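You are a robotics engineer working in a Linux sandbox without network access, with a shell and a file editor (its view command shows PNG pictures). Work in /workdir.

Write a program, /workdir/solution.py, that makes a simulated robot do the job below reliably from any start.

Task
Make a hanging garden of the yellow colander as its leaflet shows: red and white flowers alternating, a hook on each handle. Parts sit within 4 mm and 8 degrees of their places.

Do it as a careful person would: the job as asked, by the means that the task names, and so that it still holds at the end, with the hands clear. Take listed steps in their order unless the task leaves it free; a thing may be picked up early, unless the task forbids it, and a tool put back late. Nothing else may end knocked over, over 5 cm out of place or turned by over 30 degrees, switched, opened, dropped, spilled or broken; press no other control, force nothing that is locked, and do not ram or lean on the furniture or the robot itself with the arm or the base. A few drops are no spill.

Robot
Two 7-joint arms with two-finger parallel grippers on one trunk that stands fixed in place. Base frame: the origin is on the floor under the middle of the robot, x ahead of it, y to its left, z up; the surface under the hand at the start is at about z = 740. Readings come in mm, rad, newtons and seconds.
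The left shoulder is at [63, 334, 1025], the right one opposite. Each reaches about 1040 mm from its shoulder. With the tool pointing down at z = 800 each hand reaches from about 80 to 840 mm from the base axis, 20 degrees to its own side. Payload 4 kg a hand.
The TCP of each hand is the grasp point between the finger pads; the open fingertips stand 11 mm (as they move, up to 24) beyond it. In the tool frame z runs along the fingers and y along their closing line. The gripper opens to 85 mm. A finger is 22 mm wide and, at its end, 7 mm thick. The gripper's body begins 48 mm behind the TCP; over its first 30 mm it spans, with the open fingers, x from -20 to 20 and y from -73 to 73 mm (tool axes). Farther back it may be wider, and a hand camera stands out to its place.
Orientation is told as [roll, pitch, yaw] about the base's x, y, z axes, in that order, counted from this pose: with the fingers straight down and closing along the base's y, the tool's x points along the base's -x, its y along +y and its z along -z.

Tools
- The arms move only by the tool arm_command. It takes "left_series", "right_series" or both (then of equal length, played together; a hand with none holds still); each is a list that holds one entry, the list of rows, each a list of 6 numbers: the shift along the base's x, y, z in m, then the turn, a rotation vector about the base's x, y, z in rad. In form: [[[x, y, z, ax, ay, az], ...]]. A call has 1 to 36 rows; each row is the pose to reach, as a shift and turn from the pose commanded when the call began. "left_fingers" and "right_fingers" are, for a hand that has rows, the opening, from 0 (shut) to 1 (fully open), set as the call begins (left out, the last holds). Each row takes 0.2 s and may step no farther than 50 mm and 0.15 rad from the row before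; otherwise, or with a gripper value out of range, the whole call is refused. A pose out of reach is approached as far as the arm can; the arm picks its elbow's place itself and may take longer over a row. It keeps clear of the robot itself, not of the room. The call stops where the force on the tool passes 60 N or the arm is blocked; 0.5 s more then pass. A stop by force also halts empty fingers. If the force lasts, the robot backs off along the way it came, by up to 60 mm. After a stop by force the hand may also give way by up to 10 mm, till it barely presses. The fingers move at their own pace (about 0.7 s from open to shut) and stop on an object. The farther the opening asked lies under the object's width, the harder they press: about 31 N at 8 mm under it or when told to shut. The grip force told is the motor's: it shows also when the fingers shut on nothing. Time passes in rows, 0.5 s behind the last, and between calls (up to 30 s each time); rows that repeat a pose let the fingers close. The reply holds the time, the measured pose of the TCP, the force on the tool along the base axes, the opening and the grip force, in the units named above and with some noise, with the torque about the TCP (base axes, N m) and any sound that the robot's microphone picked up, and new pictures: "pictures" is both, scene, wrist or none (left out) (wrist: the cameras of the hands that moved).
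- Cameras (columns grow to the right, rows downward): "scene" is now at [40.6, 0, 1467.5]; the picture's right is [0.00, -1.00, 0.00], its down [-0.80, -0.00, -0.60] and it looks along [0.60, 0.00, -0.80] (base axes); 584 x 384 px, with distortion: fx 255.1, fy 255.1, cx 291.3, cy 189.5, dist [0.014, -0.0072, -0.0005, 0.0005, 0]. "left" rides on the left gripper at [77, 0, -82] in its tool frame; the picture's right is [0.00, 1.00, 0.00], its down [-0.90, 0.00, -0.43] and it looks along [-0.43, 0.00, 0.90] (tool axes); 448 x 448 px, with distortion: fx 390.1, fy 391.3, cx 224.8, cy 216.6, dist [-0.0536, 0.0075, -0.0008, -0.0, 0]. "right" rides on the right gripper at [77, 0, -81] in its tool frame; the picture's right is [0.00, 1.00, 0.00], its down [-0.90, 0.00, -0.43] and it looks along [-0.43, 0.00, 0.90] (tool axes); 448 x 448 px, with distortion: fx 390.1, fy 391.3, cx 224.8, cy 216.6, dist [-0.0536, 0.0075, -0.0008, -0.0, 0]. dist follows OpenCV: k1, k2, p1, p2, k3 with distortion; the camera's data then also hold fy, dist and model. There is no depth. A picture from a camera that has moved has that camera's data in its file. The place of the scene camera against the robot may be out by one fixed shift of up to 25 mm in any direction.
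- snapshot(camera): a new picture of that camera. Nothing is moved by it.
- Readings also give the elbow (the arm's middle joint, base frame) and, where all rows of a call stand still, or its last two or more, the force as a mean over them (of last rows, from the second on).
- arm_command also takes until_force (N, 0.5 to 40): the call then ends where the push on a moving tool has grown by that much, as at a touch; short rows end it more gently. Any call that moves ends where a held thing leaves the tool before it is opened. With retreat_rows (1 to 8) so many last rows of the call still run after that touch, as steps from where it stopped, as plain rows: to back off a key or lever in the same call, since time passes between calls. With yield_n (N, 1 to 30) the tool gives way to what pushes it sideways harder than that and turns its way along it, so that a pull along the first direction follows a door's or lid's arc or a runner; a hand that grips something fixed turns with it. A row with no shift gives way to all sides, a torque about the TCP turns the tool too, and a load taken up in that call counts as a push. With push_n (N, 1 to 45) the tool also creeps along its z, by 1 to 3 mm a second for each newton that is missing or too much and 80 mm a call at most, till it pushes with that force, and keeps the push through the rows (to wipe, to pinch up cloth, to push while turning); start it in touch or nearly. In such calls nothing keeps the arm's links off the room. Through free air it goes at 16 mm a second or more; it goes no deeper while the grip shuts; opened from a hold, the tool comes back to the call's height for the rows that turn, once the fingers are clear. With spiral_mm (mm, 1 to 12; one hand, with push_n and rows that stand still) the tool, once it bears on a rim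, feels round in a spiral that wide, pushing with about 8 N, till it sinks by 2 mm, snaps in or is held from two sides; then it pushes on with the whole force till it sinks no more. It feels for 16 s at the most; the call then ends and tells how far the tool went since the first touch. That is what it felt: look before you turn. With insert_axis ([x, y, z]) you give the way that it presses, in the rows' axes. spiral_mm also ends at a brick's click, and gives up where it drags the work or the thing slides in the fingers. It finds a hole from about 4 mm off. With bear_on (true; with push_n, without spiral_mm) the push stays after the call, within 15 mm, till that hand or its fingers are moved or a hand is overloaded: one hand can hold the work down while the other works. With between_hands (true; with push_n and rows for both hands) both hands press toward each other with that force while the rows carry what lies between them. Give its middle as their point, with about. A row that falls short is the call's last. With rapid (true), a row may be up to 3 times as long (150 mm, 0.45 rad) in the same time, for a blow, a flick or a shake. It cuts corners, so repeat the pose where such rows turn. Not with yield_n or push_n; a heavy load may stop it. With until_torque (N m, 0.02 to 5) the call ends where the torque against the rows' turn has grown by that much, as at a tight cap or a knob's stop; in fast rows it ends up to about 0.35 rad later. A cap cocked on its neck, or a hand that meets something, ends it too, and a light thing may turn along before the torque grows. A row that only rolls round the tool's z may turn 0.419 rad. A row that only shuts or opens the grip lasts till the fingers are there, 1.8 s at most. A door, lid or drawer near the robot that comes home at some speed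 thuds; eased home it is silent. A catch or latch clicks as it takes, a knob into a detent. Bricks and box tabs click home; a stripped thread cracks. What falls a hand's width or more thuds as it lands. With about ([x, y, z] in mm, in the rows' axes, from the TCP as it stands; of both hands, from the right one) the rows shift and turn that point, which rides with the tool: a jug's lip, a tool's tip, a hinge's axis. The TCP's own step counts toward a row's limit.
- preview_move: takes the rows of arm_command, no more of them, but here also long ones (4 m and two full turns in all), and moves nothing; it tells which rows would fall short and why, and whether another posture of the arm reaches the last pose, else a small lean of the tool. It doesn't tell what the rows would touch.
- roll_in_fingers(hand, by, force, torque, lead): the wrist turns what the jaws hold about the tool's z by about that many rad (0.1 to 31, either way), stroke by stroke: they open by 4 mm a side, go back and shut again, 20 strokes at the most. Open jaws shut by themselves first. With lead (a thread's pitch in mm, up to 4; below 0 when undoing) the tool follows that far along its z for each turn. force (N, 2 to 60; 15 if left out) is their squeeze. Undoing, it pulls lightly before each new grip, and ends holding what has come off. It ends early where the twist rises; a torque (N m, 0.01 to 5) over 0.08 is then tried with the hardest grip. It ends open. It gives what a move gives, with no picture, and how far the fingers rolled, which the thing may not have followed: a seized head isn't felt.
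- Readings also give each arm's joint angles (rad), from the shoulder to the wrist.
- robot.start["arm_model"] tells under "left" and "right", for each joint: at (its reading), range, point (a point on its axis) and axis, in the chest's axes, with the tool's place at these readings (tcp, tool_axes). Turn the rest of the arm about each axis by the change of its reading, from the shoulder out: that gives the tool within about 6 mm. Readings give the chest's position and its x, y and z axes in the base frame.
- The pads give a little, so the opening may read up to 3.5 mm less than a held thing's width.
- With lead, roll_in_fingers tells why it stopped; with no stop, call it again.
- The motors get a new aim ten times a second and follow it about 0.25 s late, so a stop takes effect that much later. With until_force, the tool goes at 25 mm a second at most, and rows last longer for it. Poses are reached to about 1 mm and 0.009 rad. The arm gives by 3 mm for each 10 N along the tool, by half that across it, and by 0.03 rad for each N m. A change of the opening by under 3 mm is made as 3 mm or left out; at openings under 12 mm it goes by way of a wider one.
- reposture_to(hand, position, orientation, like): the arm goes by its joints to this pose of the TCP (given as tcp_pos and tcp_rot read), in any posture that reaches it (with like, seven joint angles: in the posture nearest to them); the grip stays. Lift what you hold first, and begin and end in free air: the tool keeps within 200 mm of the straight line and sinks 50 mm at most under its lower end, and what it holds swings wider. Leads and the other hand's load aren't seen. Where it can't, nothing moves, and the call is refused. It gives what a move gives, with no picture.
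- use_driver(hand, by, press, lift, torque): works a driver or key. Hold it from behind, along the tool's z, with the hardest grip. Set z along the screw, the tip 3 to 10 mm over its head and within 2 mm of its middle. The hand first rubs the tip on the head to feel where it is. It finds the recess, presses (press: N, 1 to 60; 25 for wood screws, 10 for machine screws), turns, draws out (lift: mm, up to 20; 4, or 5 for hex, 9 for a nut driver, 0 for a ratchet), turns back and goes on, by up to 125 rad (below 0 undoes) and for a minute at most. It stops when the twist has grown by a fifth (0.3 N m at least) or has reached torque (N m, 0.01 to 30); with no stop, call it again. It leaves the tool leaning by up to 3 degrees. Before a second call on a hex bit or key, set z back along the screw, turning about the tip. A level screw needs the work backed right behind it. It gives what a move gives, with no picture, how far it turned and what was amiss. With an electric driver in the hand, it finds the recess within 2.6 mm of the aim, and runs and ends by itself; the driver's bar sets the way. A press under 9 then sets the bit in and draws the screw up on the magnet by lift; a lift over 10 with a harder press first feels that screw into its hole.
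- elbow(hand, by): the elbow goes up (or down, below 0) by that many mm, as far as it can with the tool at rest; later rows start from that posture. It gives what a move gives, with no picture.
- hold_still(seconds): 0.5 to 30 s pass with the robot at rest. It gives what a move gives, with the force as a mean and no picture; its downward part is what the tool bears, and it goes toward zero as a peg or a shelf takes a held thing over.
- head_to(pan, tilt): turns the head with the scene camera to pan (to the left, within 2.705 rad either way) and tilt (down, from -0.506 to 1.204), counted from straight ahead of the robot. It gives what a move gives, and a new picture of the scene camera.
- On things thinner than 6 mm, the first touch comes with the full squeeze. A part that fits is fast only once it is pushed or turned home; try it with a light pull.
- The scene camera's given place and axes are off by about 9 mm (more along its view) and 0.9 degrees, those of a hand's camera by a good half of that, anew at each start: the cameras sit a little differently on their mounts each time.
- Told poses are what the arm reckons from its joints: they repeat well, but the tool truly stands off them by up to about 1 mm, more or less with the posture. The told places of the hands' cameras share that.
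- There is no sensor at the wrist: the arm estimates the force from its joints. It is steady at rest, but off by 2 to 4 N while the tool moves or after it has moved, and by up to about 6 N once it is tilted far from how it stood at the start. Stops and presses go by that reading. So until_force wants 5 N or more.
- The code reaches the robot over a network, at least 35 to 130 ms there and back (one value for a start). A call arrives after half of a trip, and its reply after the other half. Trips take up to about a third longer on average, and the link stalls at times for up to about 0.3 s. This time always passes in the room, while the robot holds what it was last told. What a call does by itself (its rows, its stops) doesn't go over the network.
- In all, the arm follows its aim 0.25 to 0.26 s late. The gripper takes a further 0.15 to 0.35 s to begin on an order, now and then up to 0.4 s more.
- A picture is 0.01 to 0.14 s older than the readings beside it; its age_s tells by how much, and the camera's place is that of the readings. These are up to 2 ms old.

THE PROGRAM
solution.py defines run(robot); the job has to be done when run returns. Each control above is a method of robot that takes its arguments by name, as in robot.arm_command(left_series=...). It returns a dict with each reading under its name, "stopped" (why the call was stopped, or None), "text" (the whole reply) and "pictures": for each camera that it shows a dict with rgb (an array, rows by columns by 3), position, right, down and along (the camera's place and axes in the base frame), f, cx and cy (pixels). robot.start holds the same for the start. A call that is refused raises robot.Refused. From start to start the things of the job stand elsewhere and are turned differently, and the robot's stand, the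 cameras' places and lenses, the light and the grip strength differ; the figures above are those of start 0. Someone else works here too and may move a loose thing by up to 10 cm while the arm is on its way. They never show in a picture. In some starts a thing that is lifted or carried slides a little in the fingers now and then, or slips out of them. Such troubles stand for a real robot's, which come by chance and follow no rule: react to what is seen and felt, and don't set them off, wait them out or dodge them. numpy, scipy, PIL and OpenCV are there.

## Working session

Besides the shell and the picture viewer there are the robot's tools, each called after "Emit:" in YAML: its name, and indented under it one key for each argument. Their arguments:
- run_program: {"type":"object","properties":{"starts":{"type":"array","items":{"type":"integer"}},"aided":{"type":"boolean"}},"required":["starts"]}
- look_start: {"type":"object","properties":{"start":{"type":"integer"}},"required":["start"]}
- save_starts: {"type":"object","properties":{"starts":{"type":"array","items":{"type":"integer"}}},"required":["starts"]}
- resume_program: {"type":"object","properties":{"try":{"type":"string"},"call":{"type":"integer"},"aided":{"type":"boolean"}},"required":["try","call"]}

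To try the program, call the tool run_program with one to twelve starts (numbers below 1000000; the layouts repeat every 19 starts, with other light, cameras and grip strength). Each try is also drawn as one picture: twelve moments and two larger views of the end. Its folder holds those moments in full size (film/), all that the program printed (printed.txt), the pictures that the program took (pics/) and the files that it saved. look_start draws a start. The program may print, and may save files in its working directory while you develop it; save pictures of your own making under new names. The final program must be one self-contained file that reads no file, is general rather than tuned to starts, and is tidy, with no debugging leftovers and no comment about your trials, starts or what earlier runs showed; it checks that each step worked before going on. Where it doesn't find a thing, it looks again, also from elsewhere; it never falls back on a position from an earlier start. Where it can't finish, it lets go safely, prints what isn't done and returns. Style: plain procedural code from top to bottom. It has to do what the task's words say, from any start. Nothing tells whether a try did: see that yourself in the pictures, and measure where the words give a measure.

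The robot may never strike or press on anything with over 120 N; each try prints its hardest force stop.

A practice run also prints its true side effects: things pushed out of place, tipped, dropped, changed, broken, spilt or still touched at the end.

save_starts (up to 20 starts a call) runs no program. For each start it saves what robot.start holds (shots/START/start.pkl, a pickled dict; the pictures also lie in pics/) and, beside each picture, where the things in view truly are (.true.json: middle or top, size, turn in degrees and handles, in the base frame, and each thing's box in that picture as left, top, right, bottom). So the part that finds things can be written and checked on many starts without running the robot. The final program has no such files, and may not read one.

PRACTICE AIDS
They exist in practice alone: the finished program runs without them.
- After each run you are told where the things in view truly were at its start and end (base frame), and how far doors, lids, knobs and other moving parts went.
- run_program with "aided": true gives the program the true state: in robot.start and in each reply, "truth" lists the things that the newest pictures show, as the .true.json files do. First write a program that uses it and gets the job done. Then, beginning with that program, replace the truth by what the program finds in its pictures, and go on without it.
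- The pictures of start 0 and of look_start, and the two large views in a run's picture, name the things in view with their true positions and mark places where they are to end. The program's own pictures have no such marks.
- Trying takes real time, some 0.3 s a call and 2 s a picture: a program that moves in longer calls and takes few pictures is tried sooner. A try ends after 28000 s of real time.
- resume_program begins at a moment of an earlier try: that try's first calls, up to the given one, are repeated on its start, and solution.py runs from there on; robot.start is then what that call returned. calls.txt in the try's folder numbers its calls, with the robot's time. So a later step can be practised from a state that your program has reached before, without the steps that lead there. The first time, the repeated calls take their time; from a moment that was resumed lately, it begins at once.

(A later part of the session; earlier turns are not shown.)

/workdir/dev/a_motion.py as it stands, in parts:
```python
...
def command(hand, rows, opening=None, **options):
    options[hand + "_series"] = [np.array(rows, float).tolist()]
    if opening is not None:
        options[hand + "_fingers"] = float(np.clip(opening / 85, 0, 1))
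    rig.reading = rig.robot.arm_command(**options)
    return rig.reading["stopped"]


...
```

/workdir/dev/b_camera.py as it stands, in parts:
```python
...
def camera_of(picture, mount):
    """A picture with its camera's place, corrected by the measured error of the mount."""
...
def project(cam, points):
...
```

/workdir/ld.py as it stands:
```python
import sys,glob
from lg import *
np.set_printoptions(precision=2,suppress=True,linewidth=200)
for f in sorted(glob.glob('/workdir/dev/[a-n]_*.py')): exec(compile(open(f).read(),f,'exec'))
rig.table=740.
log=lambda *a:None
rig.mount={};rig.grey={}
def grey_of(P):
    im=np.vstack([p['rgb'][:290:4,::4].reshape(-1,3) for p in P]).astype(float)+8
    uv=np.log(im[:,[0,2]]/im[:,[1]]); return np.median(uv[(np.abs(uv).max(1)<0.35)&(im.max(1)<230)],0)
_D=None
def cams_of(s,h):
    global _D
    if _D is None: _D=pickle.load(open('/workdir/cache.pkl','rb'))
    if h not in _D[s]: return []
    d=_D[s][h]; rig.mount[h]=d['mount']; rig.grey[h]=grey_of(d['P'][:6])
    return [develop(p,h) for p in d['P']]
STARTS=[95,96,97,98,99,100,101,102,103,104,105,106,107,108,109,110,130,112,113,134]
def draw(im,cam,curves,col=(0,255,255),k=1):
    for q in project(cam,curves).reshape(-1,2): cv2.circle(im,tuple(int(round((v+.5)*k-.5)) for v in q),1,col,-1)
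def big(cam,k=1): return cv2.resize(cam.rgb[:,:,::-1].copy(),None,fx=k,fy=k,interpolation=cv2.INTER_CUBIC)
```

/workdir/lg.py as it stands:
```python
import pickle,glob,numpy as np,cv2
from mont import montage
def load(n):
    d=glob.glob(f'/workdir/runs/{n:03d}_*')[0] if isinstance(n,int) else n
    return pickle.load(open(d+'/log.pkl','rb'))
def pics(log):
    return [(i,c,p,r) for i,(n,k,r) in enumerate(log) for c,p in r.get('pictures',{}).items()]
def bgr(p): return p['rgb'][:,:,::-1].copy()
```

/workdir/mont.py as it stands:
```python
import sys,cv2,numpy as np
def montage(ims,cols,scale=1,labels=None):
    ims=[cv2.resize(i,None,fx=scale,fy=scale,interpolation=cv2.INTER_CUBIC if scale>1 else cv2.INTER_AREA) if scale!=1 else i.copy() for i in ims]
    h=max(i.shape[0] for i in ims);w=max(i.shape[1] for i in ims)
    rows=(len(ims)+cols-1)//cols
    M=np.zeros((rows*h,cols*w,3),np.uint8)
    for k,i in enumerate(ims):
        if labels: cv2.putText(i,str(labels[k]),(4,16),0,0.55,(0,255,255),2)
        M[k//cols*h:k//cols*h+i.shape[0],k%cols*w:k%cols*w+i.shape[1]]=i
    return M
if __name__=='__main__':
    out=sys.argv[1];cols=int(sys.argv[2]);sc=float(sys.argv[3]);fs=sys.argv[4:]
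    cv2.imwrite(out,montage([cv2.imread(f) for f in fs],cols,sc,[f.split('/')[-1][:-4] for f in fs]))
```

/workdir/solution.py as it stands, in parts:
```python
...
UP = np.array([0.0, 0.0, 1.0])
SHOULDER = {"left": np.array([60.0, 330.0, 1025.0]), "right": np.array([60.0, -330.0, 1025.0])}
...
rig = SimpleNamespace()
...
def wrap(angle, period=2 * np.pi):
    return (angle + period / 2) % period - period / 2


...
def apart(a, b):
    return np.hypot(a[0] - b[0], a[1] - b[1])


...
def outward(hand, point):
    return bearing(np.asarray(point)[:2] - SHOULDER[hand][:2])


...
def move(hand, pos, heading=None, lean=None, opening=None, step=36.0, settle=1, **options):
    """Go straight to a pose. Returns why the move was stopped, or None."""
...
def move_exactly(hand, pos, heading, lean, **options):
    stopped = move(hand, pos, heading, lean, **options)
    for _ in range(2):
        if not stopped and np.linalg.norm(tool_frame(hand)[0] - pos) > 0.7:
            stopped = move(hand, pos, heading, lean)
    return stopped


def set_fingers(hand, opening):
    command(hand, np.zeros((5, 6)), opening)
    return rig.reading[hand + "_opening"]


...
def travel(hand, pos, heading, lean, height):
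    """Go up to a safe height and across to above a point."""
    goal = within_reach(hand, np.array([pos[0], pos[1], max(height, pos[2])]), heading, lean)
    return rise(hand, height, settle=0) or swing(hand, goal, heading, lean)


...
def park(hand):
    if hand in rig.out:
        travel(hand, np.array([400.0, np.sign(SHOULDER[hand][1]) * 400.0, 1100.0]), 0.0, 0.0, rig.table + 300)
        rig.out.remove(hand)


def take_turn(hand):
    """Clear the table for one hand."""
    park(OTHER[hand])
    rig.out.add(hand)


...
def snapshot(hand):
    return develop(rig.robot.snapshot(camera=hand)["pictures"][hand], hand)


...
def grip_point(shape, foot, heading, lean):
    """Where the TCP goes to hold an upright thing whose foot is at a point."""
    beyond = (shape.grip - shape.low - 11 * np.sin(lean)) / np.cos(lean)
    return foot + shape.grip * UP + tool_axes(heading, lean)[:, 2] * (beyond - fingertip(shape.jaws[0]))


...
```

View /workdir/v/a.png

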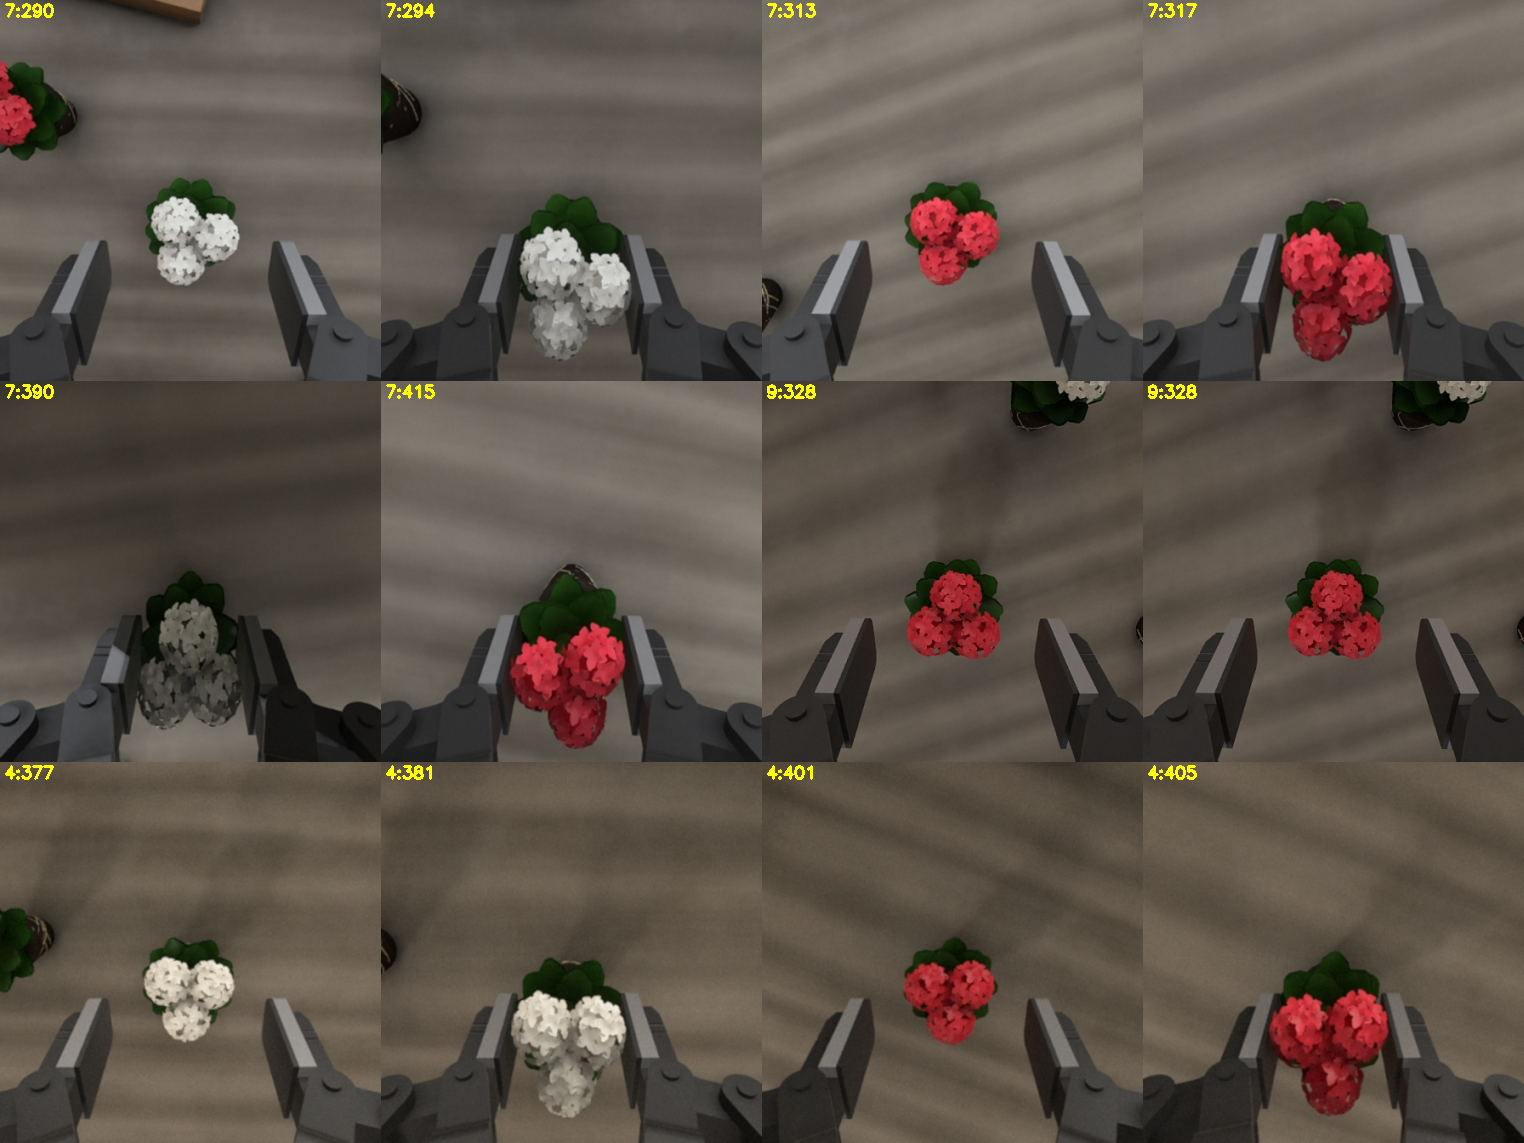

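```bash
cd /workdir; python - <<'E'
from lg import *
L=load('runs/015_start7')
print(L[293][2]['text'][-900:]); 
for i in (292,293,294,295,296,297): n,k,r=L[i]; print(i,n,r['time_s'],r['right_opening'],r['right_gripper_force'],r['right_contact_force'],[ (kk,v) for kk,v in r.items() if 'sound' in kk or 'hear' in kk])
for i in (388,389,390,391,392,393,394,395,396,397,398): n,k,r=L[i]; print(i,n,r['time_s'],r['right_opening'],r['right_gripper_force'],r['right_contact_force'])
keys=set()
import glob
for d in glob.glob('runs/015_*'):
    for i,(n,k,r) in enumerate(load(d)):
        for kk in r:
            if kk not in keys: keys.add(kk)
        if 'sound' in r.get('text','') or 'hear' in r.get('text',''): print(d,i,[l for l in r['text'].split('\n') if 'sound' in l or 'hear' in l])
print(keys)
E
ls old runs; grep -n -i "flower\|plant" old/*.py | head -20
```

```text
003, -3.14]
left_contact_force: [-0.2, 0.5, -0.8]
left_mean force: [-0.09, 0.44, -0.75]
left_moment: [-0.21, 0.07, -0.05]
left_opening: 67.5
left_gripper_force: 0.1
left_joint angles: [-0.12, 0.077, 0.093, 1.604, -0.007, 1.457, 0.213]
left_elbow: [92.1, 339.0, 1443.9]
right_tcp_pos: [561.8, -350.2, 820.6]
right_tcp_rot: [0.003, 0.3, 3.136]
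right_contact_force: [0.7, 1.4, 0.0]
right_mean force: [0.2, 1.08, 0.66]
right_moment: [-0.24, -0.07, 0.13]
right_opening: 39.2
right_gripper_force: 1.7
right_joint angles: [-0.049, 0.586, 0.0, 1.953, -0.035, 0.304, 0.075]
right_elbow: [292.1, -347.1, 1374.9]
right joints allow a turn about the tool's z of: [4.189, -4.189]
chest position: [-0.1, -0.1, 1024.9]
chest axes: [[1.0, 0.0, 0.0], [0.0, 1.0, 0.0], [0.0, 0.0, 1.0]]
head pan, tilt: [0.0, 0.949]
stopped in row 5 (right hand): the held thing left the tool; the commanded pose is now the measured one
292 arm_command 509.8 61.9 0.1 [0.4, 1.4, -0.6] []
293 arm_command 512.0 39.2 1.7 [0.7, 1.4, 0.0] []
old:
m0.py
r1.py
t_collect.py
x0.py
x1.py

runs:
002_start1
003_start0
004_start3
005_start0
006_start0
007_start0
008_start0
010_start16
010_start21
011_start100
011_start101
011_start102
011_start103
011_start104
011_start95
011_start96
011_start97
011_start98
011_start99
012_start111
012_start115
013_start105
013_start106
013_start107
013_start108
013_start109
013_start110
013_start112
013_start113
013_start130
013_start134
014_start0
014_start2
015_start1
015_start10
015_start11
015_start12
015_start13
015_start3
015_start4
015_start5
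015_start6
015_start7
015_start8
015_start9Traceback (most recent call last):
  File "<stdin>", line 4, in <module>
KeyError: 'time_s'
```

```bash
cd /workdir; python - <<'E'
from lg import *
L=load('runs/015_start7')
def show(L,a,b):
    for i in range(a,b):
        n,k,r=L[i]
        if 'time_s' in r: print(i,n,r['time_s'],r['right_opening'],r['right_gripper_force'],r['right_contact_force'],k.get('right_fingers'),(r['stopped'] or '')[30:62])
show(L,293,303);show(L,388,400)
keys=set()
import glob
for d in glob.glob('runs/015_*'):
    for i,(n,k,r) in enumerate(load(d)):
        for kk in r:
            if kk not in keys: keys.add(kk)
        if 'sound' in r.get('text','') or 'hear' in r.get('text',''): print(d,i,[l for l in r['text'].split('\n') if 'sound' in l or 'hear' in l])
print(keys)
E
grep -n -i "flower\|plant\|38\b" runs/00[5-8]_start0/solution.py | cut -c1-200| head -20; cat runs/00[78]_start0/printed.txt | cut -c1-200 | tail -30
```

```text
293 arm_command 512.0 39.2 1.7 [0.7, 1.4, 0.0] 0.4470588235294118  the held thing left the tool; t
295 arm_command 513.6 38.9 0.9 [-0.4, 1.3, -0.7] None 
296 arm_command 515.3 38.9 1.0 [-0.4, 0.5, -0.5] None 
297 reposture_to 517.2 38.9 0.6 [0.6, 0.6, 0.5] None 
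298 reposture_to 519.8 38.9 0.7 [1.1, 0.4, 0.0] None 
300 arm_command 521.5 38.9 0.5 [0.2, 0.2, 0.4] None 
302 arm_command 525.7 38.9 1.8 [-0.2, -0.3, 1.5] None 
388 arm_command 660.3 63.3 0.0 [0.8, 1.0, -1.6] None 
389 arm_command 662.8 37.2 24.0 [-1.0, 0.3, -0.2] 0.4470588235294118  the held thing left the tool; t
391 arm_command 664.4 38.1 3.8 [0.3, 0.3, -1.6] None 
392 arm_command 666.0 38.1 4.6 [1.8, 0.5, -0.7] None 
393 reposture_to 669.0 38.1 4.0 [0.9, 1.0, -0.3] None 
394 reposture_to 671.3 38.1 4.0 [1.4, 0.1, -1.1] None 
396 arm_command 673.3 38.1 3.6 [0.2, -0.9, -0.4] None 
397 arm_command 674.2 38.1 3.7 [-0.8, -0.4, -1.5] None 
398 arm_command 675.2 38.1 3.9 [0.4, -0.6, -2.0] None 
runs/015_start4 130 ['heard: thud']
{'stopped', 'pictures', 'left_moment', 'left_elbow', 'text', 'left_joint angles', 'arm_model', 'stopped in row 1 (right hand)', 'right hand out of reach, approached as far as the arm can', 'stopped in row 5 (left hand)', 'left hand out of reach, approached as far as the arm can', 'stopped in row 11 (left hand)', 'head pan, tilt', 'right_mean force', 'stopped in row 9 (right hand)', 'stopped in row 8 (left hand)', 'left_contact_force', 'left_gripper_force', 'right_moment', "left joints allow a turn about the tool's z of", 'stopped in row 8 (right hand)', 'left_opening', 'left_tcp_rot', 'right_gripper_force', 'right_tcp_rot', 'stopped in row 7 (left hand)', 'right_contact_force', 'taken', 'chest position', 'right_joint angles', 'stopped in row 5 (right hand)', 'heard', 'stopped in row 4 (left hand)', 'left_mean force', 'left_tcp_pos', 'right_opening', 'right_tcp_pos', 'right_elbow', 'chest axes', "right joints allow a turn about the tool's z of", 'stopped in row 4 (right hand)', 'stopped in row 2 (right hand)', 'time_s', 'truth'}
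runs/008_start0/solution.py:74:        job('right','flower',xy,70,55,38,62,38,h,0.35,hole(k),833,0.5,1030,70)
flower at right [ 0.2 -0.2 -0.1] 0.007 0.349 F [-0.7, 1.1, 2.0] elb [318.1, -502.1, 1309.0] 62.4 
grip 38 -> 40.3 4.5 [-1.0, 1.3, 3.9] None
lifted right [ 668.2 -518.2  879.7] 0.001 0.349 F [-1.2, 2.8, -1.1] elb [294.9, -494.0, 1333.1] 40.3 
hover right [-0.6 -0.  70.1] 0.507 0.352 F [-0.9, 0.6, -0.1] elb [234.0, -313.0, 1407.8] 40.3 
down right [ 1.   0.3 -0.2] 0.5 0.354 F [-0.6, 1.8, 4.8] elb [262.9, -294.0, 1392.1] 40.3 
grip 62 -> 62.0 0.0 [0.2, 2.2, 0.8] None
[]
stopper at left [-0.7  0.9  0.5] 0.004 0.45 F [2.0, -0.5, 0.1] elb [423.8, 268.2, 1227.1] 39.9 
grip 8 -> 15.5 22.6 [1.9, 0.5, 0.9] None
lifted left [822.4 306.3 841.5] 0.004 0.45 F [1.9, -0.5, 0.7] elb [406.0, 266.9, 1254.9] 15.5 
hover left [-0.1  0.2 40.1] -0.503 0.454 F [1.7, -0.3, -0.9] elb [184.0, 205.0, 1407.0] 15.5 
down left [ 0.8 -0.1 -1.2] -0.502 0.452 F [1.7, -1.0, 3.8] elb [202.9, 196.0, 1396.9] 15.5 
grip 40 -> 40.3 0.1 [2.8, -0.8, 0.7] None
[('blue cup stopper', [560.0, 19.0, 911.0], 142.0, 0, [895.0, 928.0])]
hook at right [-0.3  0.7  0.3] -1.272 0.297 F [1.8, 0.9, 2.6] elb [433.2, -260.0, 1206.0] 24.8 
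grip 0 -> 4.0 27.7 [1.4, 0.7, 2.7] None
lifted right [ 748.1 -272.6  862.3] -1.273 0.3 F [1.7, 3.9, 0.0] elb [423.0, -261.1, 1225.9] 4.0 
a right [ 1.5 12.7 18.4] 1.606 0.304 F [20.3, 0.2, -0.3] elb [394.1, -194.0, 1241.0] 4.0 
stopped stopped in row 4 (right hand): the force on the tool changed by as much as was asked (hand on the other arm); the commanded pose now lies on the row's line, as far along as the tool got
b right [ 1.7  8.1 14.3] 1.594 0.302 F [-0.7, 0.3, 3.1] elb [393.9, -198.1, 1244.9] 4.0 
c right [-0.4  1.1  5.8] 1.603 0.302 F [-0.7, 3.1, 4.9] elb [395.2, -205.1, 1247.2] 4.0 
grip 20 -> 20.1 0.0 [-1.5, 1.7, 5.3] None
hook at right [0.1 0.5 0.5] -1.275 0.003 F [0.0, 0.7, 0.3] elb [452.9, -349.0, 1173.0] 24.8 
grip 0 -> 4.0 27.4 [0.1, 1.0, 0.3] None
lifted right [ 763.8 -340.2  862.5] -1.275 0.002 F [-1.3, 1.6, 0.3] elb [451.0, -346.9, 1179.0] 4.0 
a right [  0.4 -13.3  17.5] -1.54 -0.002 F [-0.3, -0.8, 1.9] elb [310.1, -255.1, 1355.1] 4.0 
b right [ 0.4 -4.1  7.9] -1.54 -0.002 F [0.8, -0.6, 3.1] elb [311.9, -249.0, 1351.9] 4.0 
c right [-0.3  0.7  2.1] -1.531 -0.002 F [-1.1, 0.5, 2.3] elb [316.1, -245.8, 1347.9] 4.0 
grip 20 -> 20.1 0.1 [-1.0, 0.5, 2.5] None
[('yellow colander', [559.0, 19.0, 805.0], -88.0, 0, [740.0, 871.0]), ('blue cup stopper', [560.0, 19.0, 911.0], 141.0, 0, [895.0, 928.0]), ('cork pot disc', [561.0, 18.0, 875.0], 152.0, 0, [864.0, 88
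```

```bash
cd /workdir; for s in 1 4 6 7 9 12; do echo "== $s"; awk '/^[0-9]+ (red|white|pot|pad|cup|disc|stopper|hook) /{k=$2} !(k=="red"||k=="white") && /  grip/{printf "%s:%s/%s ", k,$3,$4} END{print ""}' runs/015_start$s/log.txt | cut -c1-230; done
python - <<'E'
from ld import *
import pickle
ims=[]
for s in (1,5,9):
    d=f'runs/015_start{s}'; L=load(d); S,J=pickle.load(open(d+'/states.pkl','rb'))
    T=L[0][2]['truth']
    for i,c,p,r in pics(L):
        if c=='scene' or i>200 or i not in S: continue
        cam=camera_of(p,S[i][1]['mount'][c])
        for t in r.get('truth',[]):
            if 'flower' in t['name']:
                v=np.array(t['centre'])-cam.at; el=np.degrees(np.arctan2(-v[2],np.hypot(*v[:2])))
                q=project(cam,t['centre'])
                if (q>50).all() and (q<398).all(): ims.append((el+np.linalg.norm(v)/15,el,np.linalg.norm(v),cam,t))
ims.sort(key=lambda a:a[0]); out=[]
for _,el,dist,cam,t in ims[:6]:
    q=project(cam,t['centre']); h=int(390*65/dist)
    im=cv2.getRectSubPix(big(cam),(2*h,2*h),tuple(map(float,q))); out.append(cv2.resize(im,(400,400),interpolation=cv2.INTER_CUBIC)); print(el,dist)
cv2.imwrite('v/a.png',montage(out,3))
E
```

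```text
== 1
pad:49.70/26.90 pad:47.90/2.00 disc:50.40/16.80 cup:49.70/23.20 pot:54.00/27.70 pot:54.70/27.50 pot:53.30/21.90 pot:55.40/23.20 pot:54.70/27.90 pot:54.40/21.40 stopper:15.80/28.20 hook:4.00/[0.0 hook:4.00/[-0.2 
== 4
pad:43.60/0.10 pad:47.60/2.50 disc:52.00/31.50 disc:52.00/31.20 cup:48.80/32.00 pot:55.60/26.10 pot:56.00/26.40 pot:55.60/27.30 pot:54.00/31.20 pot:55.20/30.90 pot:55.20/25.90 stopper:16.00/21.70 
== 6
pad:48.30/8.10 pad:48.30/2.00 disc:51.30/30.80 cup:47.60/31.50 pot:54.10/31.40 pot:55.10/31.40 pot:53.70/31.10 pot:56.10/26.80 pot:55.80/26.90 pot:55.80/26.40 stopper:16.00/22.70 hook:4.10/[0.4 hook:4.10/[-0.4 
== 7
pad:48.40/1.10 disc:52.10/28.00 cup:50.10/24.40 pot:55.20/23.80 pot:55.70/24.80 pot:56.00/25.90 pot:53.20/28.00 pot:55.70/24.00 pot:55.20/24.10 stopper:16.00/28.90 hook:3.90/[0.1 hook:3.90/[-0.3 
== 9
pad:41.50/12.90 pad:47.90/2.50 disc:51.70/31.30 cup:49.30/35.40 pot:56.10/31.50 pot:55.80/30.90 pot:56.10/30.10 pot:56.10/31.90 pot:55.80/32.20 pot:55.10/29.90 stopper:16.00/32.20 hook:4.10/[-0.5 hook:4.10/[-0.3 
== 12
pad:47.70/2.80 disc:52.10/29.20 cup:49.60/23.80 pot:56.00/25.90 pot:55.30/25.10 pot:56.00/25.30 pot:53.20/29.90 pot:55.30/29.40 pot:54.30/29.40 stopper:16.00/19.30 hook:4.00/[0.0 hook:4.00/[0.4 
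56.886517931021295 248.51223988849745
57.10606466304346 247.1812498377236
71.25622123242874 222.66297240655211
72.39421443374198 217.6449926735114
60.01435653103412 495.5979029427074
60.971036457499395 488.5345246477115
```

View /workdir/v/a.png

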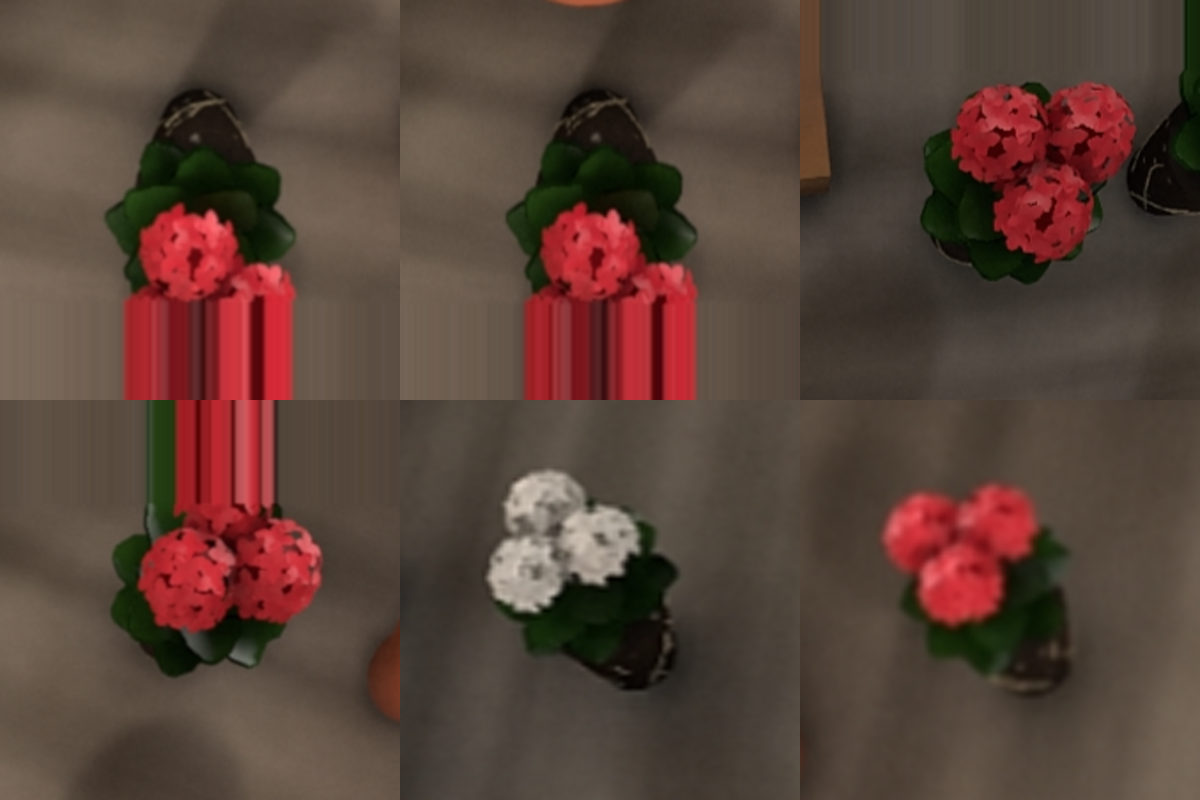

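```bash
cd /workdir; mkdir -p exp; cat > exp/e1.py <<'E'
def run(robot):
    rig.robot, rig.reading, rig.out = robot, robot.start, {"left", "right"}
    rig.table = 740.0
    rig.mount = {hand: np.zeros(6) for hand in SHOULDER}
    rig.grey = {hand: np.zeros(2) for hand in SHOULDER}
    park("left"); park("right")
    T = robot.head_to(pan=-0.3, tilt=0.9)["truth"]
    F = [t for t in T if "flower" in t["name"]]
    hand="right"; take_turn(hand)
    for n,t in enumerate(F):
        at=np.array([*t["centre"][:2],740.])
        set_fingers(hand,62)
        lean,low,rel=PROTO[n]
        h0=outward(hand,at)
        heading=h0+wrap(np.radians(t["yaw"]+rel)-h0,2*np.pi/3)
        shape=SimpleNamespace(grip=low+15,low=low,jaws=(38,62,38))
        travel(hand,grip_point(shape,at,heading,lean),heading,lean,930)
        tt=min([u for u in robot.snapshot(camera=hand)["truth"] if "flower" in u["name"]],key=lambda u:apart(u["centre"],at))
        at=np.array([*tt["centre"][:2],740.]); goal=grip_point(shape,at,heading,lean)
        move_exactly(hand,goal+60*UP,heading,lean); move_exactly(hand,goal,heading,lean,step=12)
        out=[]
        for o in STEPS[n]:
            r=set_fingers(hand,o); out.append("%.0f:%.1f/%.1f%s"%(o,r,rig.reading[hand+"_gripper_force"],"!"*bool(rig.reading["stopped"])))
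        u=min([u for u in robot.snapshot(camera=hand)["truth"] if "flower" in u["name"]],key=lambda u:apart(u["centre"],at))
        print(t["name"][:5],at[:2],PROTO[n]," ".join(out),"dyaw",u["yaw"]-t["yaw"],"tilt",u["tilt"],u["foot_top_z"][0])
        set_fingers(hand,62); move(hand,goal+90*UP)
    park(hand)
PROTO=[(0.3,55,0),(0.3,55,30),(0.3,55,60),(0.0,55,0),(0.0,72,0),(0.0,35,0)]
STEPS=[[50.5,47.4,44.3,41.2,38.1]]*6
E
cat > bx.sh <<'E'
#!/bin/bash
cd /workdir/dev; cat [a-n]_*.py ../exp/$1.py rec.py > ../solution.py; cd ..; python -m py_compile solution.py
E
chmod +x bx.sh; ./bx.sh e1
```

```text
(no output)
```

Emit:
run_program:
  starts: [7,6]
  aided: true

```text
start 7: the program ran to its end; ended at 144 s after 82 calls; force stops 0; side effects: cp plant0 broken; cp plant1 broken; cp plant4 broken; picture: runs/016_start7/film.png
truly, at the start (base frame, mm): yellow colander middle [547.0, 54.0, 805.0], turned -93.0 degrees; blue cup stopper middle [746.0, 103.0, 756.0], turned -177.0 degrees; cork pot disc middle [490.0, 434.0, 751.0], turned -114.0 degrees; clay watering cup middle [768.0, 336.0, 780.0], turned 55.0 degrees; round drain pad middle [820.0, 501.0, 750.0], turned -61.0 degrees; white flower plug middle [564.0, -351.0, 788.0], turned 18.0 degrees; red flower plug middle [388.0, -291.0, 788.0], turned -176.0 degrees; little clay pot middle [372.0, -156.0, 767.0], turned 156.0 degrees; white flower plug middle [665.0, -511.0, 788.0], turned -90.0 degrees; little clay pot middle [740.0, 22.0, 767.0], turned 65.0 degrees; red flower plug middle [627.0, -256.0, 788.0], turned -140.0 degrees; little clay pot middle [822.0, -319.0, 767.0], turned 43.0 degrees; large steel hook middle [731.0, -266.0, 770.0], turned -104.0 degrees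; little clay pot middle [613.0, -162.0, 767.0], turned 91.0 degrees; red flower plug middle [407.0, -452.0, 788.0], turned 122.0 degrees; little clay pot middle [738.0, -147.0, 767.0], turned -103.0 degrees
truly, at the end (base frame, mm): yellow colander middle [547.0, 54.0, 805.0], turned -93.0 degrees; blue cup stopper middle [746.0, 103.0, 756.0], turned -177.0 degrees; cork pot disc middle [490.0, 434.0, 751.0], turned -114.0 degrees; clay watering cup middle [768.0, 336.0, 780.0], turned 55.0 degrees; round drain pad middle [820.0, 501.0, 750.0], turned -61.0 degrees; white flower plug middle [565.0, -351.0, 788.0], turned 18.0 degrees; red flower plug middle [388.0, -291.0, 788.0], turned -177.0 degrees; little clay pot middle [372.0, -156.0, 767.0], turned 156.0 degrees; white flower plug middle [666.0, -512.0, 788.0], turned -90.0 degrees; little clay pot middle [740.0, 22.0, 767.0], turned 65.0 degrees; red flower plug middle [627.0, -256.0, 788.0], turned -140.0 degrees; little clay pot middle [822.0, -319.0, 767.0], turned 43.0 degrees; little clay pot middle [613.0, -162.0, 767.0], turned 91.0 degrees; red flower plug middle [407.0, -452.0, 788.0], turned 121.0 degrees; little clay pot middle [738.0, -147.0, 767.0], turned -103.0 degrees; little clay pot middle [528.0, -175.0, 767.0], turned 152.0 degrees
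white [ 564. -351.] (0.3, 55, 0) 50:50.4/0.0 47:47.6/0.6 44:45.1/1.3! 41:40.3/3.3 38:39.2/4.9 dyaw 0.0 tilt 0 740.0
red f [ 388. -291.] (0.3, 55, 30) 50:50.7/0.0 47:47.9/0.1 44:44.5/0.8! 41:42.3/1.4! 38:39.2/2.2 dyaw -1.0 tilt 0 740.0
white [ 665. -511.] (0.3, 55, 60) 50:50.7/0.1 47:47.9/0.0 44:44.8/1.7! 41:42.8/4.4! 38:39.2/1.6! dyaw 0.0 tilt 0 740.0
red f [ 627. -256.] (0.0, 55, 0) 50:50.7/0.0 47:47.9/0.0 44:45.6/0.8! 41:40.3/4.1 38:40.0/4.4 dyaw 0.0 tilt 0 740.0
red f [ 407. -452.] (0.0, 72, 0) 50:50.4/0.1 47:47.9/1.1 44:42.8/2.5 41:42.3/1.0! 38:40.0/3.9! dyaw -1.0 tilt 0 740.0

start 6: the program ran to its end; ended at 156 s after 92 calls; force stops 0; side effects: cp plant1 broken; cp plant2 broken; cp plant4 broken; cp plant5 broken; picture: runs/016_start6/film.png
truly, at the start (base frame, mm): yellow colander middle [481.0, 99.0, 805.0], turned 115.0 degrees; blue cup stopper middle [704.0, 38.0, 756.0], turned -156.0 degrees; cork pot disc middle [506.0, 450.0, 751.0], turned 100.0 degrees; clay watering cup middle [737.0, 135.0, 780.0], turned 52.0 degrees; round drain pad middle [713.0, 297.0, 750.0], turned 51.0 degrees; white flower plug middle [756.0, -451.0, 788.0], turned -115.0 degrees; red flower plug middle [391.0, -166.0, 788.0], turned 17.0 degrees; little clay pot middle [511.0, -139.0, 767.0], turned -18.0 degrees; white flower plug middle [440.0, -363.0, 788.0], turned 13.0 degrees; little clay pot middle [680.0, -137.0, 767.0], turned -63.0 degrees; red flower plug middle [551.0, -430.0, 788.0], turned 172.0 degrees; little clay pot middle [484.0, -281.0, 767.0], turned 154.0 degrees; large steel hook middle [733.0, -232.0, 770.0], turned -80.0 degrees; little clay pot middle [822.0, -234.0, 767.0], turned 90.0 degrees; red flower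 plug middle [744.0, -47.0, 788.0], turned -8.0 degrees; little clay pot middle [629.0, -357.0, 767.0], turned 82.0 degrees
truly, at the end (base frame, mm): yellow colander middle [481.0, 99.0, 805.0], turned 115.0 degrees; blue cup stopper middle [704.0, 38.0, 756.0], turned -156.0 degrees; cork pot disc middle [506.0, 450.0, 751.0], turned 100.0 degrees; clay watering cup middle [737.0, 135.0, 780.0], turned 52.0 degrees; round drain pad middle [713.0, 297.0, 750.0], turned 51.0 degrees; white flower plug middle [758.0, -451.0, 788.0], turned -115.0 degrees; red flower plug middle [391.0, -165.0, 788.0], turned 17.0 degrees; little clay pot middle [511.0, -139.0, 767.0], turned -18.0 degrees; white flower plug middle [440.0, -363.0, 788.0], turned 13.0 degrees; little clay pot middle [680.0, -137.0, 767.0], turned -63.0 degrees; red flower plug middle [551.0, -430.0, 788.0], turned 172.0 degrees; little clay pot middle [484.0, -281.0, 767.0], turned 154.0 degrees; large steel hook middle [733.0, -232.0, 770.0], turned -80.0 degrees; little clay pot middle [822.0, -234.0, 767.0], turned 90.0 degrees; red flower plug middle [744.0, -51.0, 788.0], turned -8.0 degrees; little clay pot middle [629.0, -357.0, 767.0], turned 82.0 degrees
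white [ 756. -451.] (0.3, 55, 0) 50:50.3/0.1 47:47.6/0.5 44:43.5/2.4 41:43.5/5.6! 38:41.5/0.3! dyaw 0.0 tilt 0 740.0
red f [ 391. -166.] (0.3, 55, 30) 50:50.3/0.1 47:47.6/0.4 44:43.5/2.6 41:42.2/4.2 38:40.8/6.7! dyaw 0.0 tilt 0 740.0
white [ 440. -363.] (0.3, 55, 60) 50:50.7/0.1 47:47.9/0.1 44:44.9/1.4 41:42.2/1.7! 38:40.1/5.3! dyaw 0.0 tilt 0 740.0
red f [ 551. -430.] (0.0, 55, 0) 50:50.7/0.0 47:47.9/0.4 44:44.9/0.6! 41:42.5/1.7! 38:40.1/0.7! dyaw 0.0 tilt 0 740.0
red f [744. -47.] (0.0, 72, 0) 50:50.7/0.1 47:47.9/0.0 44:43.9/2.3 41:42.2/3.6 38:40.5/1.3! dyaw 0.0 tilt 1 742.0
```

```bash
cd /workdir; cat > exp/e2.py <<'E'
def run(robot):
    rig.robot, rig.reading, rig.out = robot, robot.start, {"left", "right"}
    rig.table = 740.0
    rig.mount = {hand: np.zeros(6) for hand in SHOULDER}
    rig.grey = {hand: np.zeros(2) for hand in SHOULDER}
    park("left"); park("right")
    T = robot.head_to(pan=-0.3, tilt=0.9)["truth"]
    F = [t for t in T if "flower" in t["name"]]
    hand="right"; take_turn(hand)
    for n,t in enumerate(F):
        at=np.array([*t["centre"][:2],740.])
        set_fingers(hand,62)
        lean,low=0.3,55
        heading=outward(hand,at)
        shape=SimpleNamespace(grip=low+15,low=low,jaws=(38,62,38))
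        travel(hand,grip_point(shape,at,heading,lean),heading,lean,930)
        near=lambda: min([u for u in robot.snapshot(camera=hand)["truth"] if "flower" in u["name"]],key=lambda u:apart(u["centre"],at))
        tt=near()
        at=np.array([*tt["centre"][:2],740.]); goal=grip_point(shape,at,heading,lean)
        move_exactly(hand,goal+60*UP,heading,lean); move_exactly(hand,goal,heading,lean,step=12)
        out=[]
        for rep in range(3):
            set_fingers(hand,62)
            s=""
            for k in range(4):
                command(hand,[[0,0,0.00001*(-1)**k,0,0,0]],ASK[n] if k==0 else None)
                s+=" %.1f/%.1f%s"%(rig.reading[hand+"_opening"],rig.reading[hand+"_gripper_force"],"!"*bool(rig.reading["stopped"]))
            out.append(s)
        st=move(hand,goal+40*UP,step=15)
        u=near()
        print(t["name"][:3],ASK[n]," |".join(out),"lift",bool(st),u["tilt"],u["foot_top_z"][0])
        move(hand,goal,step=15)
        set_fingers(hand,62); move(hand,goal+90*UP)
    park(hand)
ASK=[45,44,43,42,41,40]
E
./bx.sh e2
```

```text
(no output)
```

Emit:
run_program:
  starts: [7,6,4]
  aided: true

```text
start 7: the program ran to its end; ended at 195 s after 142 calls; force stops 0; side effects: none; picture: runs/017_start7/film.png
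truly, at the start (base frame, mm): yellow colander middle [547.0, 54.0, 805.0], turned -93.0 degrees; blue cup stopper middle [746.0, 103.0, 756.0], turned -177.0 degrees; cork pot disc middle [490.0, 434.0, 751.0], turned -114.0 degrees; clay watering cup middle [768.0, 336.0, 780.0], turned 55.0 degrees; round drain pad middle [820.0, 501.0, 750.0], turned -61.0 degrees; white flower plug middle [564.0, -351.0, 788.0], turned 18.0 degrees; red flower plug middle [388.0, -291.0, 788.0], turned -176.0 degrees; little clay pot middle [372.0, -156.0, 767.0], turned 156.0 degrees; white flower plug middle [665.0, -511.0, 788.0], turned -90.0 degrees; little clay pot middle [740.0, 22.0, 767.0], turned 65.0 degrees; red flower plug middle [627.0, -256.0, 788.0], turned -140.0 degrees; little clay pot middle [822.0, -319.0, 767.0], turned 43.0 degrees; large steel hook middle [731.0, -266.0, 770.0], turned -104.0 degrees; little clay pot middle [613.0, -162.0, 767.0], turned 91.0 degrees; red flower plug middle [407.0, -452.0, 788.0], turned 122.0 degrees; little clay pot middle [738.0, -147.0, 767.0], turned -103.0 degrees
truly, at the end (base frame, mm): yellow colander middle [547.0, 54.0, 805.0], turned -93.0 degrees; blue cup stopper middle [746.0, 103.0, 756.0], turned -177.0 degrees; cork pot disc middle [490.0, 434.0, 751.0], turned -114.0 degrees; clay watering cup middle [768.0, 336.0, 780.0], turned 55.0 degrees; round drain pad middle [820.0, 501.0, 750.0], turned -61.0 degrees; white flower plug middle [565.0, -352.0, 788.0], turned 17.0 degrees; red flower plug middle [389.0, -291.0, 788.0], turned -177.0 degrees; little clay pot middle [372.0, -156.0, 767.0], turned 156.0 degrees; white flower plug middle [664.0, -511.0, 788.0], turned -92.0 degrees; little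 clay pot middle [740.0, 22.0, 767.0], turned 65.0 degrees; red flower plug middle [628.0, -255.0, 788.0], turned -140.0 degrees; little clay pot middle [822.0, -319.0, 767.0], turned 43.0 degrees; little clay pot middle [613.0, -162.0, 767.0], turned 91.0 degrees; red flower plug middle [408.0, -453.0, 788.0], turned 121.0 degrees; little clay pot middle [738.0, -147.0, 767.0], turned -103.0 degrees; little clay pot middle [528.0, -175.0, 767.0], turned 152.0 degrees
whi 45  44.5/1.6 44.5/0.7 44.5/1.1 44.5/1.4 | 44.5/1.6 44.5/1.0 44.5/1.3 44.5/1.0 | 45.6/0.0! 45.9/0.8 45.9/0.6 45.9/1.0 lift False 0 780.0
red 44  44.5/1.6 44.5/1.4 44.5/1.2 44.5/1.5 | 44.8/0.9! 44.8/0.7 44.8/1.2 44.8/0.5 | 43.7/2.3 43.7/1.4 43.7/1.0 43.7/1.5 lift False 0 779.0
whi 43  46.8/2.0! 42.3/1.9 42.3/2.0 42.3/1.5 | 42.3/1.3 42.3/1.9 42.3/1.4 42.3/2.0 | 42.3/1.9 42.3/1.6 42.3/1.6 42.3/1.4 lift False 0 779.0
red 42  43.1/2.0! 42.8/1.1 42.8/0.9 42.8/1.8 | 42.8/1.7 42.3/1.7 42.8/1.4 42.8/1.9 | 41.2/10.8 42.3/1.3! 42.3/1.2 42.3/1.5 lift False 0 782.0
red 41  42.0/2.7! 41.7/1.0 41.7/0.8 41.7/0.3 | 42.0/1.1! 41.7/0.9 41.7/0.6 41.7/1.0 | 41.7/1.9 41.2/1.5 41.2/1.1 41.2/2.2 lift False 0 780.0

start 6: the program ran to its end; ended at 199 s after 152 calls; force stops 0; side effects: none; picture: runs/017_start6/film.png
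truly, at the start (base frame, mm): yellow colander middle [481.0, 99.0, 805.0], turned 115.0 degrees; blue cup stopper middle [704.0, 38.0, 756.0], turned -156.0 degrees; cork pot disc middle [506.0, 450.0, 751.0], turned 100.0 degrees; clay watering cup middle [737.0, 135.0, 780.0], turned 52.0 degrees; round drain pad middle [713.0, 297.0, 750.0], turned 51.0 degrees; white flower plug middle [756.0, -451.0, 788.0], turned -115.0 degrees; red flower plug middle [391.0, -166.0, 788.0], turned 17.0 degrees; little clay pot middle [511.0, -139.0, 767.0], turned -18.0 degrees; white flower plug middle [440.0, -363.0, 788.0], turned 13.0 degrees; little clay pot middle [680.0, -137.0, 767.0], turned -63.0 degrees; red flower plug middle [551.0, -430.0, 788.0], turned 172.0 degrees; little clay pot middle [484.0, -281.0, 767.0], turned 154.0 degrees; large steel hook middle [733.0, -232.0, 770.0], turned -80.0 degrees; little clay pot middle [822.0, -234.0, 767.0], turned 90.0 degrees; red flower plug middle [744.0, -47.0, 788.0], turned -8.0 degrees; little clay pot middle [629.0, -357.0, 767.0], turned 82.0 degrees
truly, at the end (base frame, mm): yellow colander middle [481.0, 99.0, 805.0], turned 115.0 degrees; blue cup stopper middle [704.0, 38.0, 756.0], turned -156.0 degrees; cork pot disc middle [506.0, 450.0, 751.0], turned 100.0 degrees; clay watering cup middle [737.0, 135.0, 780.0], turned 52.0 degrees; round drain pad middle [713.0, 297.0, 750.0], turned 51.0 degrees; white flower plug middle [756.0, -450.0, 788.0], turned -115.0 degrees; red flower plug middle [391.0, -166.0, 788.0], turned 16.0 degrees; little clay pot middle [511.0, -139.0, 767.0], turned -18.0 degrees; white flower plug middle [441.0, -363.0, 788.0], turned 10.0 degrees; little clay pot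 middle [680.0, -137.0, 767.0], turned -63.0 degrees; red flower plug middle [551.0, -430.0, 788.0], turned 173.0 degrees; little clay pot middle [484.0, -281.0, 767.0], turned 154.0 degrees; large steel hook middle [733.0, -232.0, 770.0], turned -80.0 degrees; little clay pot middle [822.0, -234.0, 767.0], turned 90.0 degrees; red flower plug middle [745.0, -46.0, 788.0], turned -8.0 degrees; little clay pot middle [629.0, -357.0, 767.0], turned 82.0 degrees
whi 45  45.6/1.2 45.6/0.7 45.6/1.4 45.6/0.6 | 45.9/1.1 45.9/1.1 45.9/1.0 45.9/0.6 | 45.2/1.2 45.2/1.4 45.6/0.9 45.2/0.7 lift False 0 779.0
red 44  43.9/1.7 43.9/1.3 43.9/1.4 43.9/1.7 | 44.5/1.6 44.5/1.5 44.5/1.8 44.5/2.0 | 43.5/1.8 43.9/1.8 43.9/1.6 43.9/2.1 lift False 0 780.0
whi 43  43.5/2.7 43.5/2.1 43.5/2.2 43.5/1.7 | 42.8/3.1 42.8/1.7 42.8/1.6 42.8/2.0 | 43.5/2.3 43.2/1.6 43.5/1.4 43.5/0.8 lift False 1 778.0
red 42  40.8/4.9 41.1/4.8 41.1/4.3 40.8/4.6 | 41.5/4.2 41.5/4.2 41.5/4.1 41.5/3.9 | 41.1/4.0 41.1/4.0 41.1/4.9 41.1/4.5 lift False 0 778.0
red 41  42.2/3.5 42.5/3.0 42.5/3.6 42.5/4.3 | 42.5/3.5 42.5/3.7 42.5/3.1 42.5/3.5 | 42.5/3.1 42.5/3.0 42.5/3.7 42.5/3.3 lift False 0 777.0

start 4: the program ran to its end; ended at 191 s after 147 calls; force stops 0; side effects: none; picture: runs/017_start4/film.png
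truly, at the start (base frame, mm): yellow colander middle [503.0, 137.0, 805.0], turned -179.0 degrees; blue cup stopper middle [867.0, 506.0, 756.0], turned 99.0 degrees; cork pot disc middle [482.0, 464.0, 751.0], turned 137.0 degrees; clay watering cup middle [895.0, 424.0, 780.0], turned 179.0 degrees; round drain pad middle [737.0, 362.0, 750.0], turned -17.0 degrees; white flower plug middle [725.0, -355.0, 788.0], turned -50.0 degrees; red flower plug middle [556.0, -187.0, 788.0], turned -177.0 degrees; little clay pot middle [433.0, -306.0, 767.0], turned -142.0 degrees; white flower plug middle [537.0, -299.0, 788.0], turned -84.0 degrees; little clay pot middle [526.0, -416.0, 767.0], turned -167.0 degrees; red flower plug middle [676.0, -83.0, 788.0], turned -119.0 degrees; little clay pot middle [644.0, -219.0, 767.0], turned -94.0 degrees; large steel hook middle [758.0, -135.0, 770.0], turned -95.0 degrees; little clay pot middle [716.0, 44.0, 767.0], turned 17.0 degrees; red flower plug middle [872.0, -149.0, 788.0], turned 175.0 degrees; little clay pot middle [620.0, -321.0, 767.0], turned 151.0 degrees
truly, at the end (base frame, mm): yellow colander middle [503.0, 137.0, 805.0], turned -179.0 degrees; blue cup stopper middle [867.0, 506.0, 756.0], turned 99.0 degrees; cork pot disc middle [482.0, 464.0, 751.0], turned 137.0 degrees; clay watering cup middle [895.0, 424.0, 780.0], turned 179.0 degrees; round drain pad middle [737.0, 362.0, 750.0], turned -17.0 degrees; white flower plug middle [725.0, -356.0, 788.0], turned -47.0 degrees; red flower plug middle [557.0, -187.0, 788.0], turned -179.0 degrees; little clay pot middle [433.0, -306.0, 767.0], turned -142.0 degrees; white flower plug middle [538.0, -299.0, 788.0], turned -84.0 degrees;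 little clay pot middle [526.0, -416.0, 767.0], turned -167.0 degrees; red flower plug middle [677.0, -83.0, 788.0], turned -116.0 degrees; little clay pot middle [644.0, -219.0, 767.0], turned -94.0 degrees; little clay pot middle [716.0, 44.0, 767.0], turned 17.0 degrees; red flower plug middle [877.0, -149.0, 788.0], turned 177.0 degrees; little clay pot middle [620.0, -321.0, 767.0], turned 151.0 degrees; little clay pot middle [535.0, -76.0, 767.0], turned -98.0 degrees
whi 45  39.2/11.8 45.2/0.0! 45.6/0.6 45.6/0.5 | 45.2/0.1! 45.2/1.3! 45.6/1.5 45.6/0.4 | 45.6/1.0 45.6/0.9 45.6/0.7 45.6/0.4 lift False 1 781.0
red 44  43.6/1.5 43.6/2.1 43.6/1.6 43.6/1.7 | 44.8/0.1! 44.8/1.6 44.8/0.9 44.8/1.6 | 44.0/1.3 44.4/0.9 44.4/0.8 44.4/1.0 lift False 0 780.0
whi 43  44.0/1.7 44.0/2.3 44.0/2.0 44.0/1.6 | 43.6/2.1 43.6/2.2 43.6/2.2 43.6/1.8 | 43.6/2.7 43.6/2.3 43.6/1.5 43.6/2.0 lift False 0 779.0
red 42  51.6/0.0! 42.8/2.4 42.8/2.0 42.8/1.7 | 42.8/3.3 42.8/3.0 42.8/2.4 42.8/3.0 | 38.0/18.0 43.2/2.0! 42.8/1.3 42.8/1.5 lift False 0 781.0
red 41  41.6/2.8 41.6/2.0 42.0/2.4 42.0/2.1 | 41.6/2.9 41.6/2.1 41.6/2.5 41.6/2.7 | 41.2/2.8 41.2/3.0 41.2/2.8 41.2/2.8 lift False 0 773.0
```

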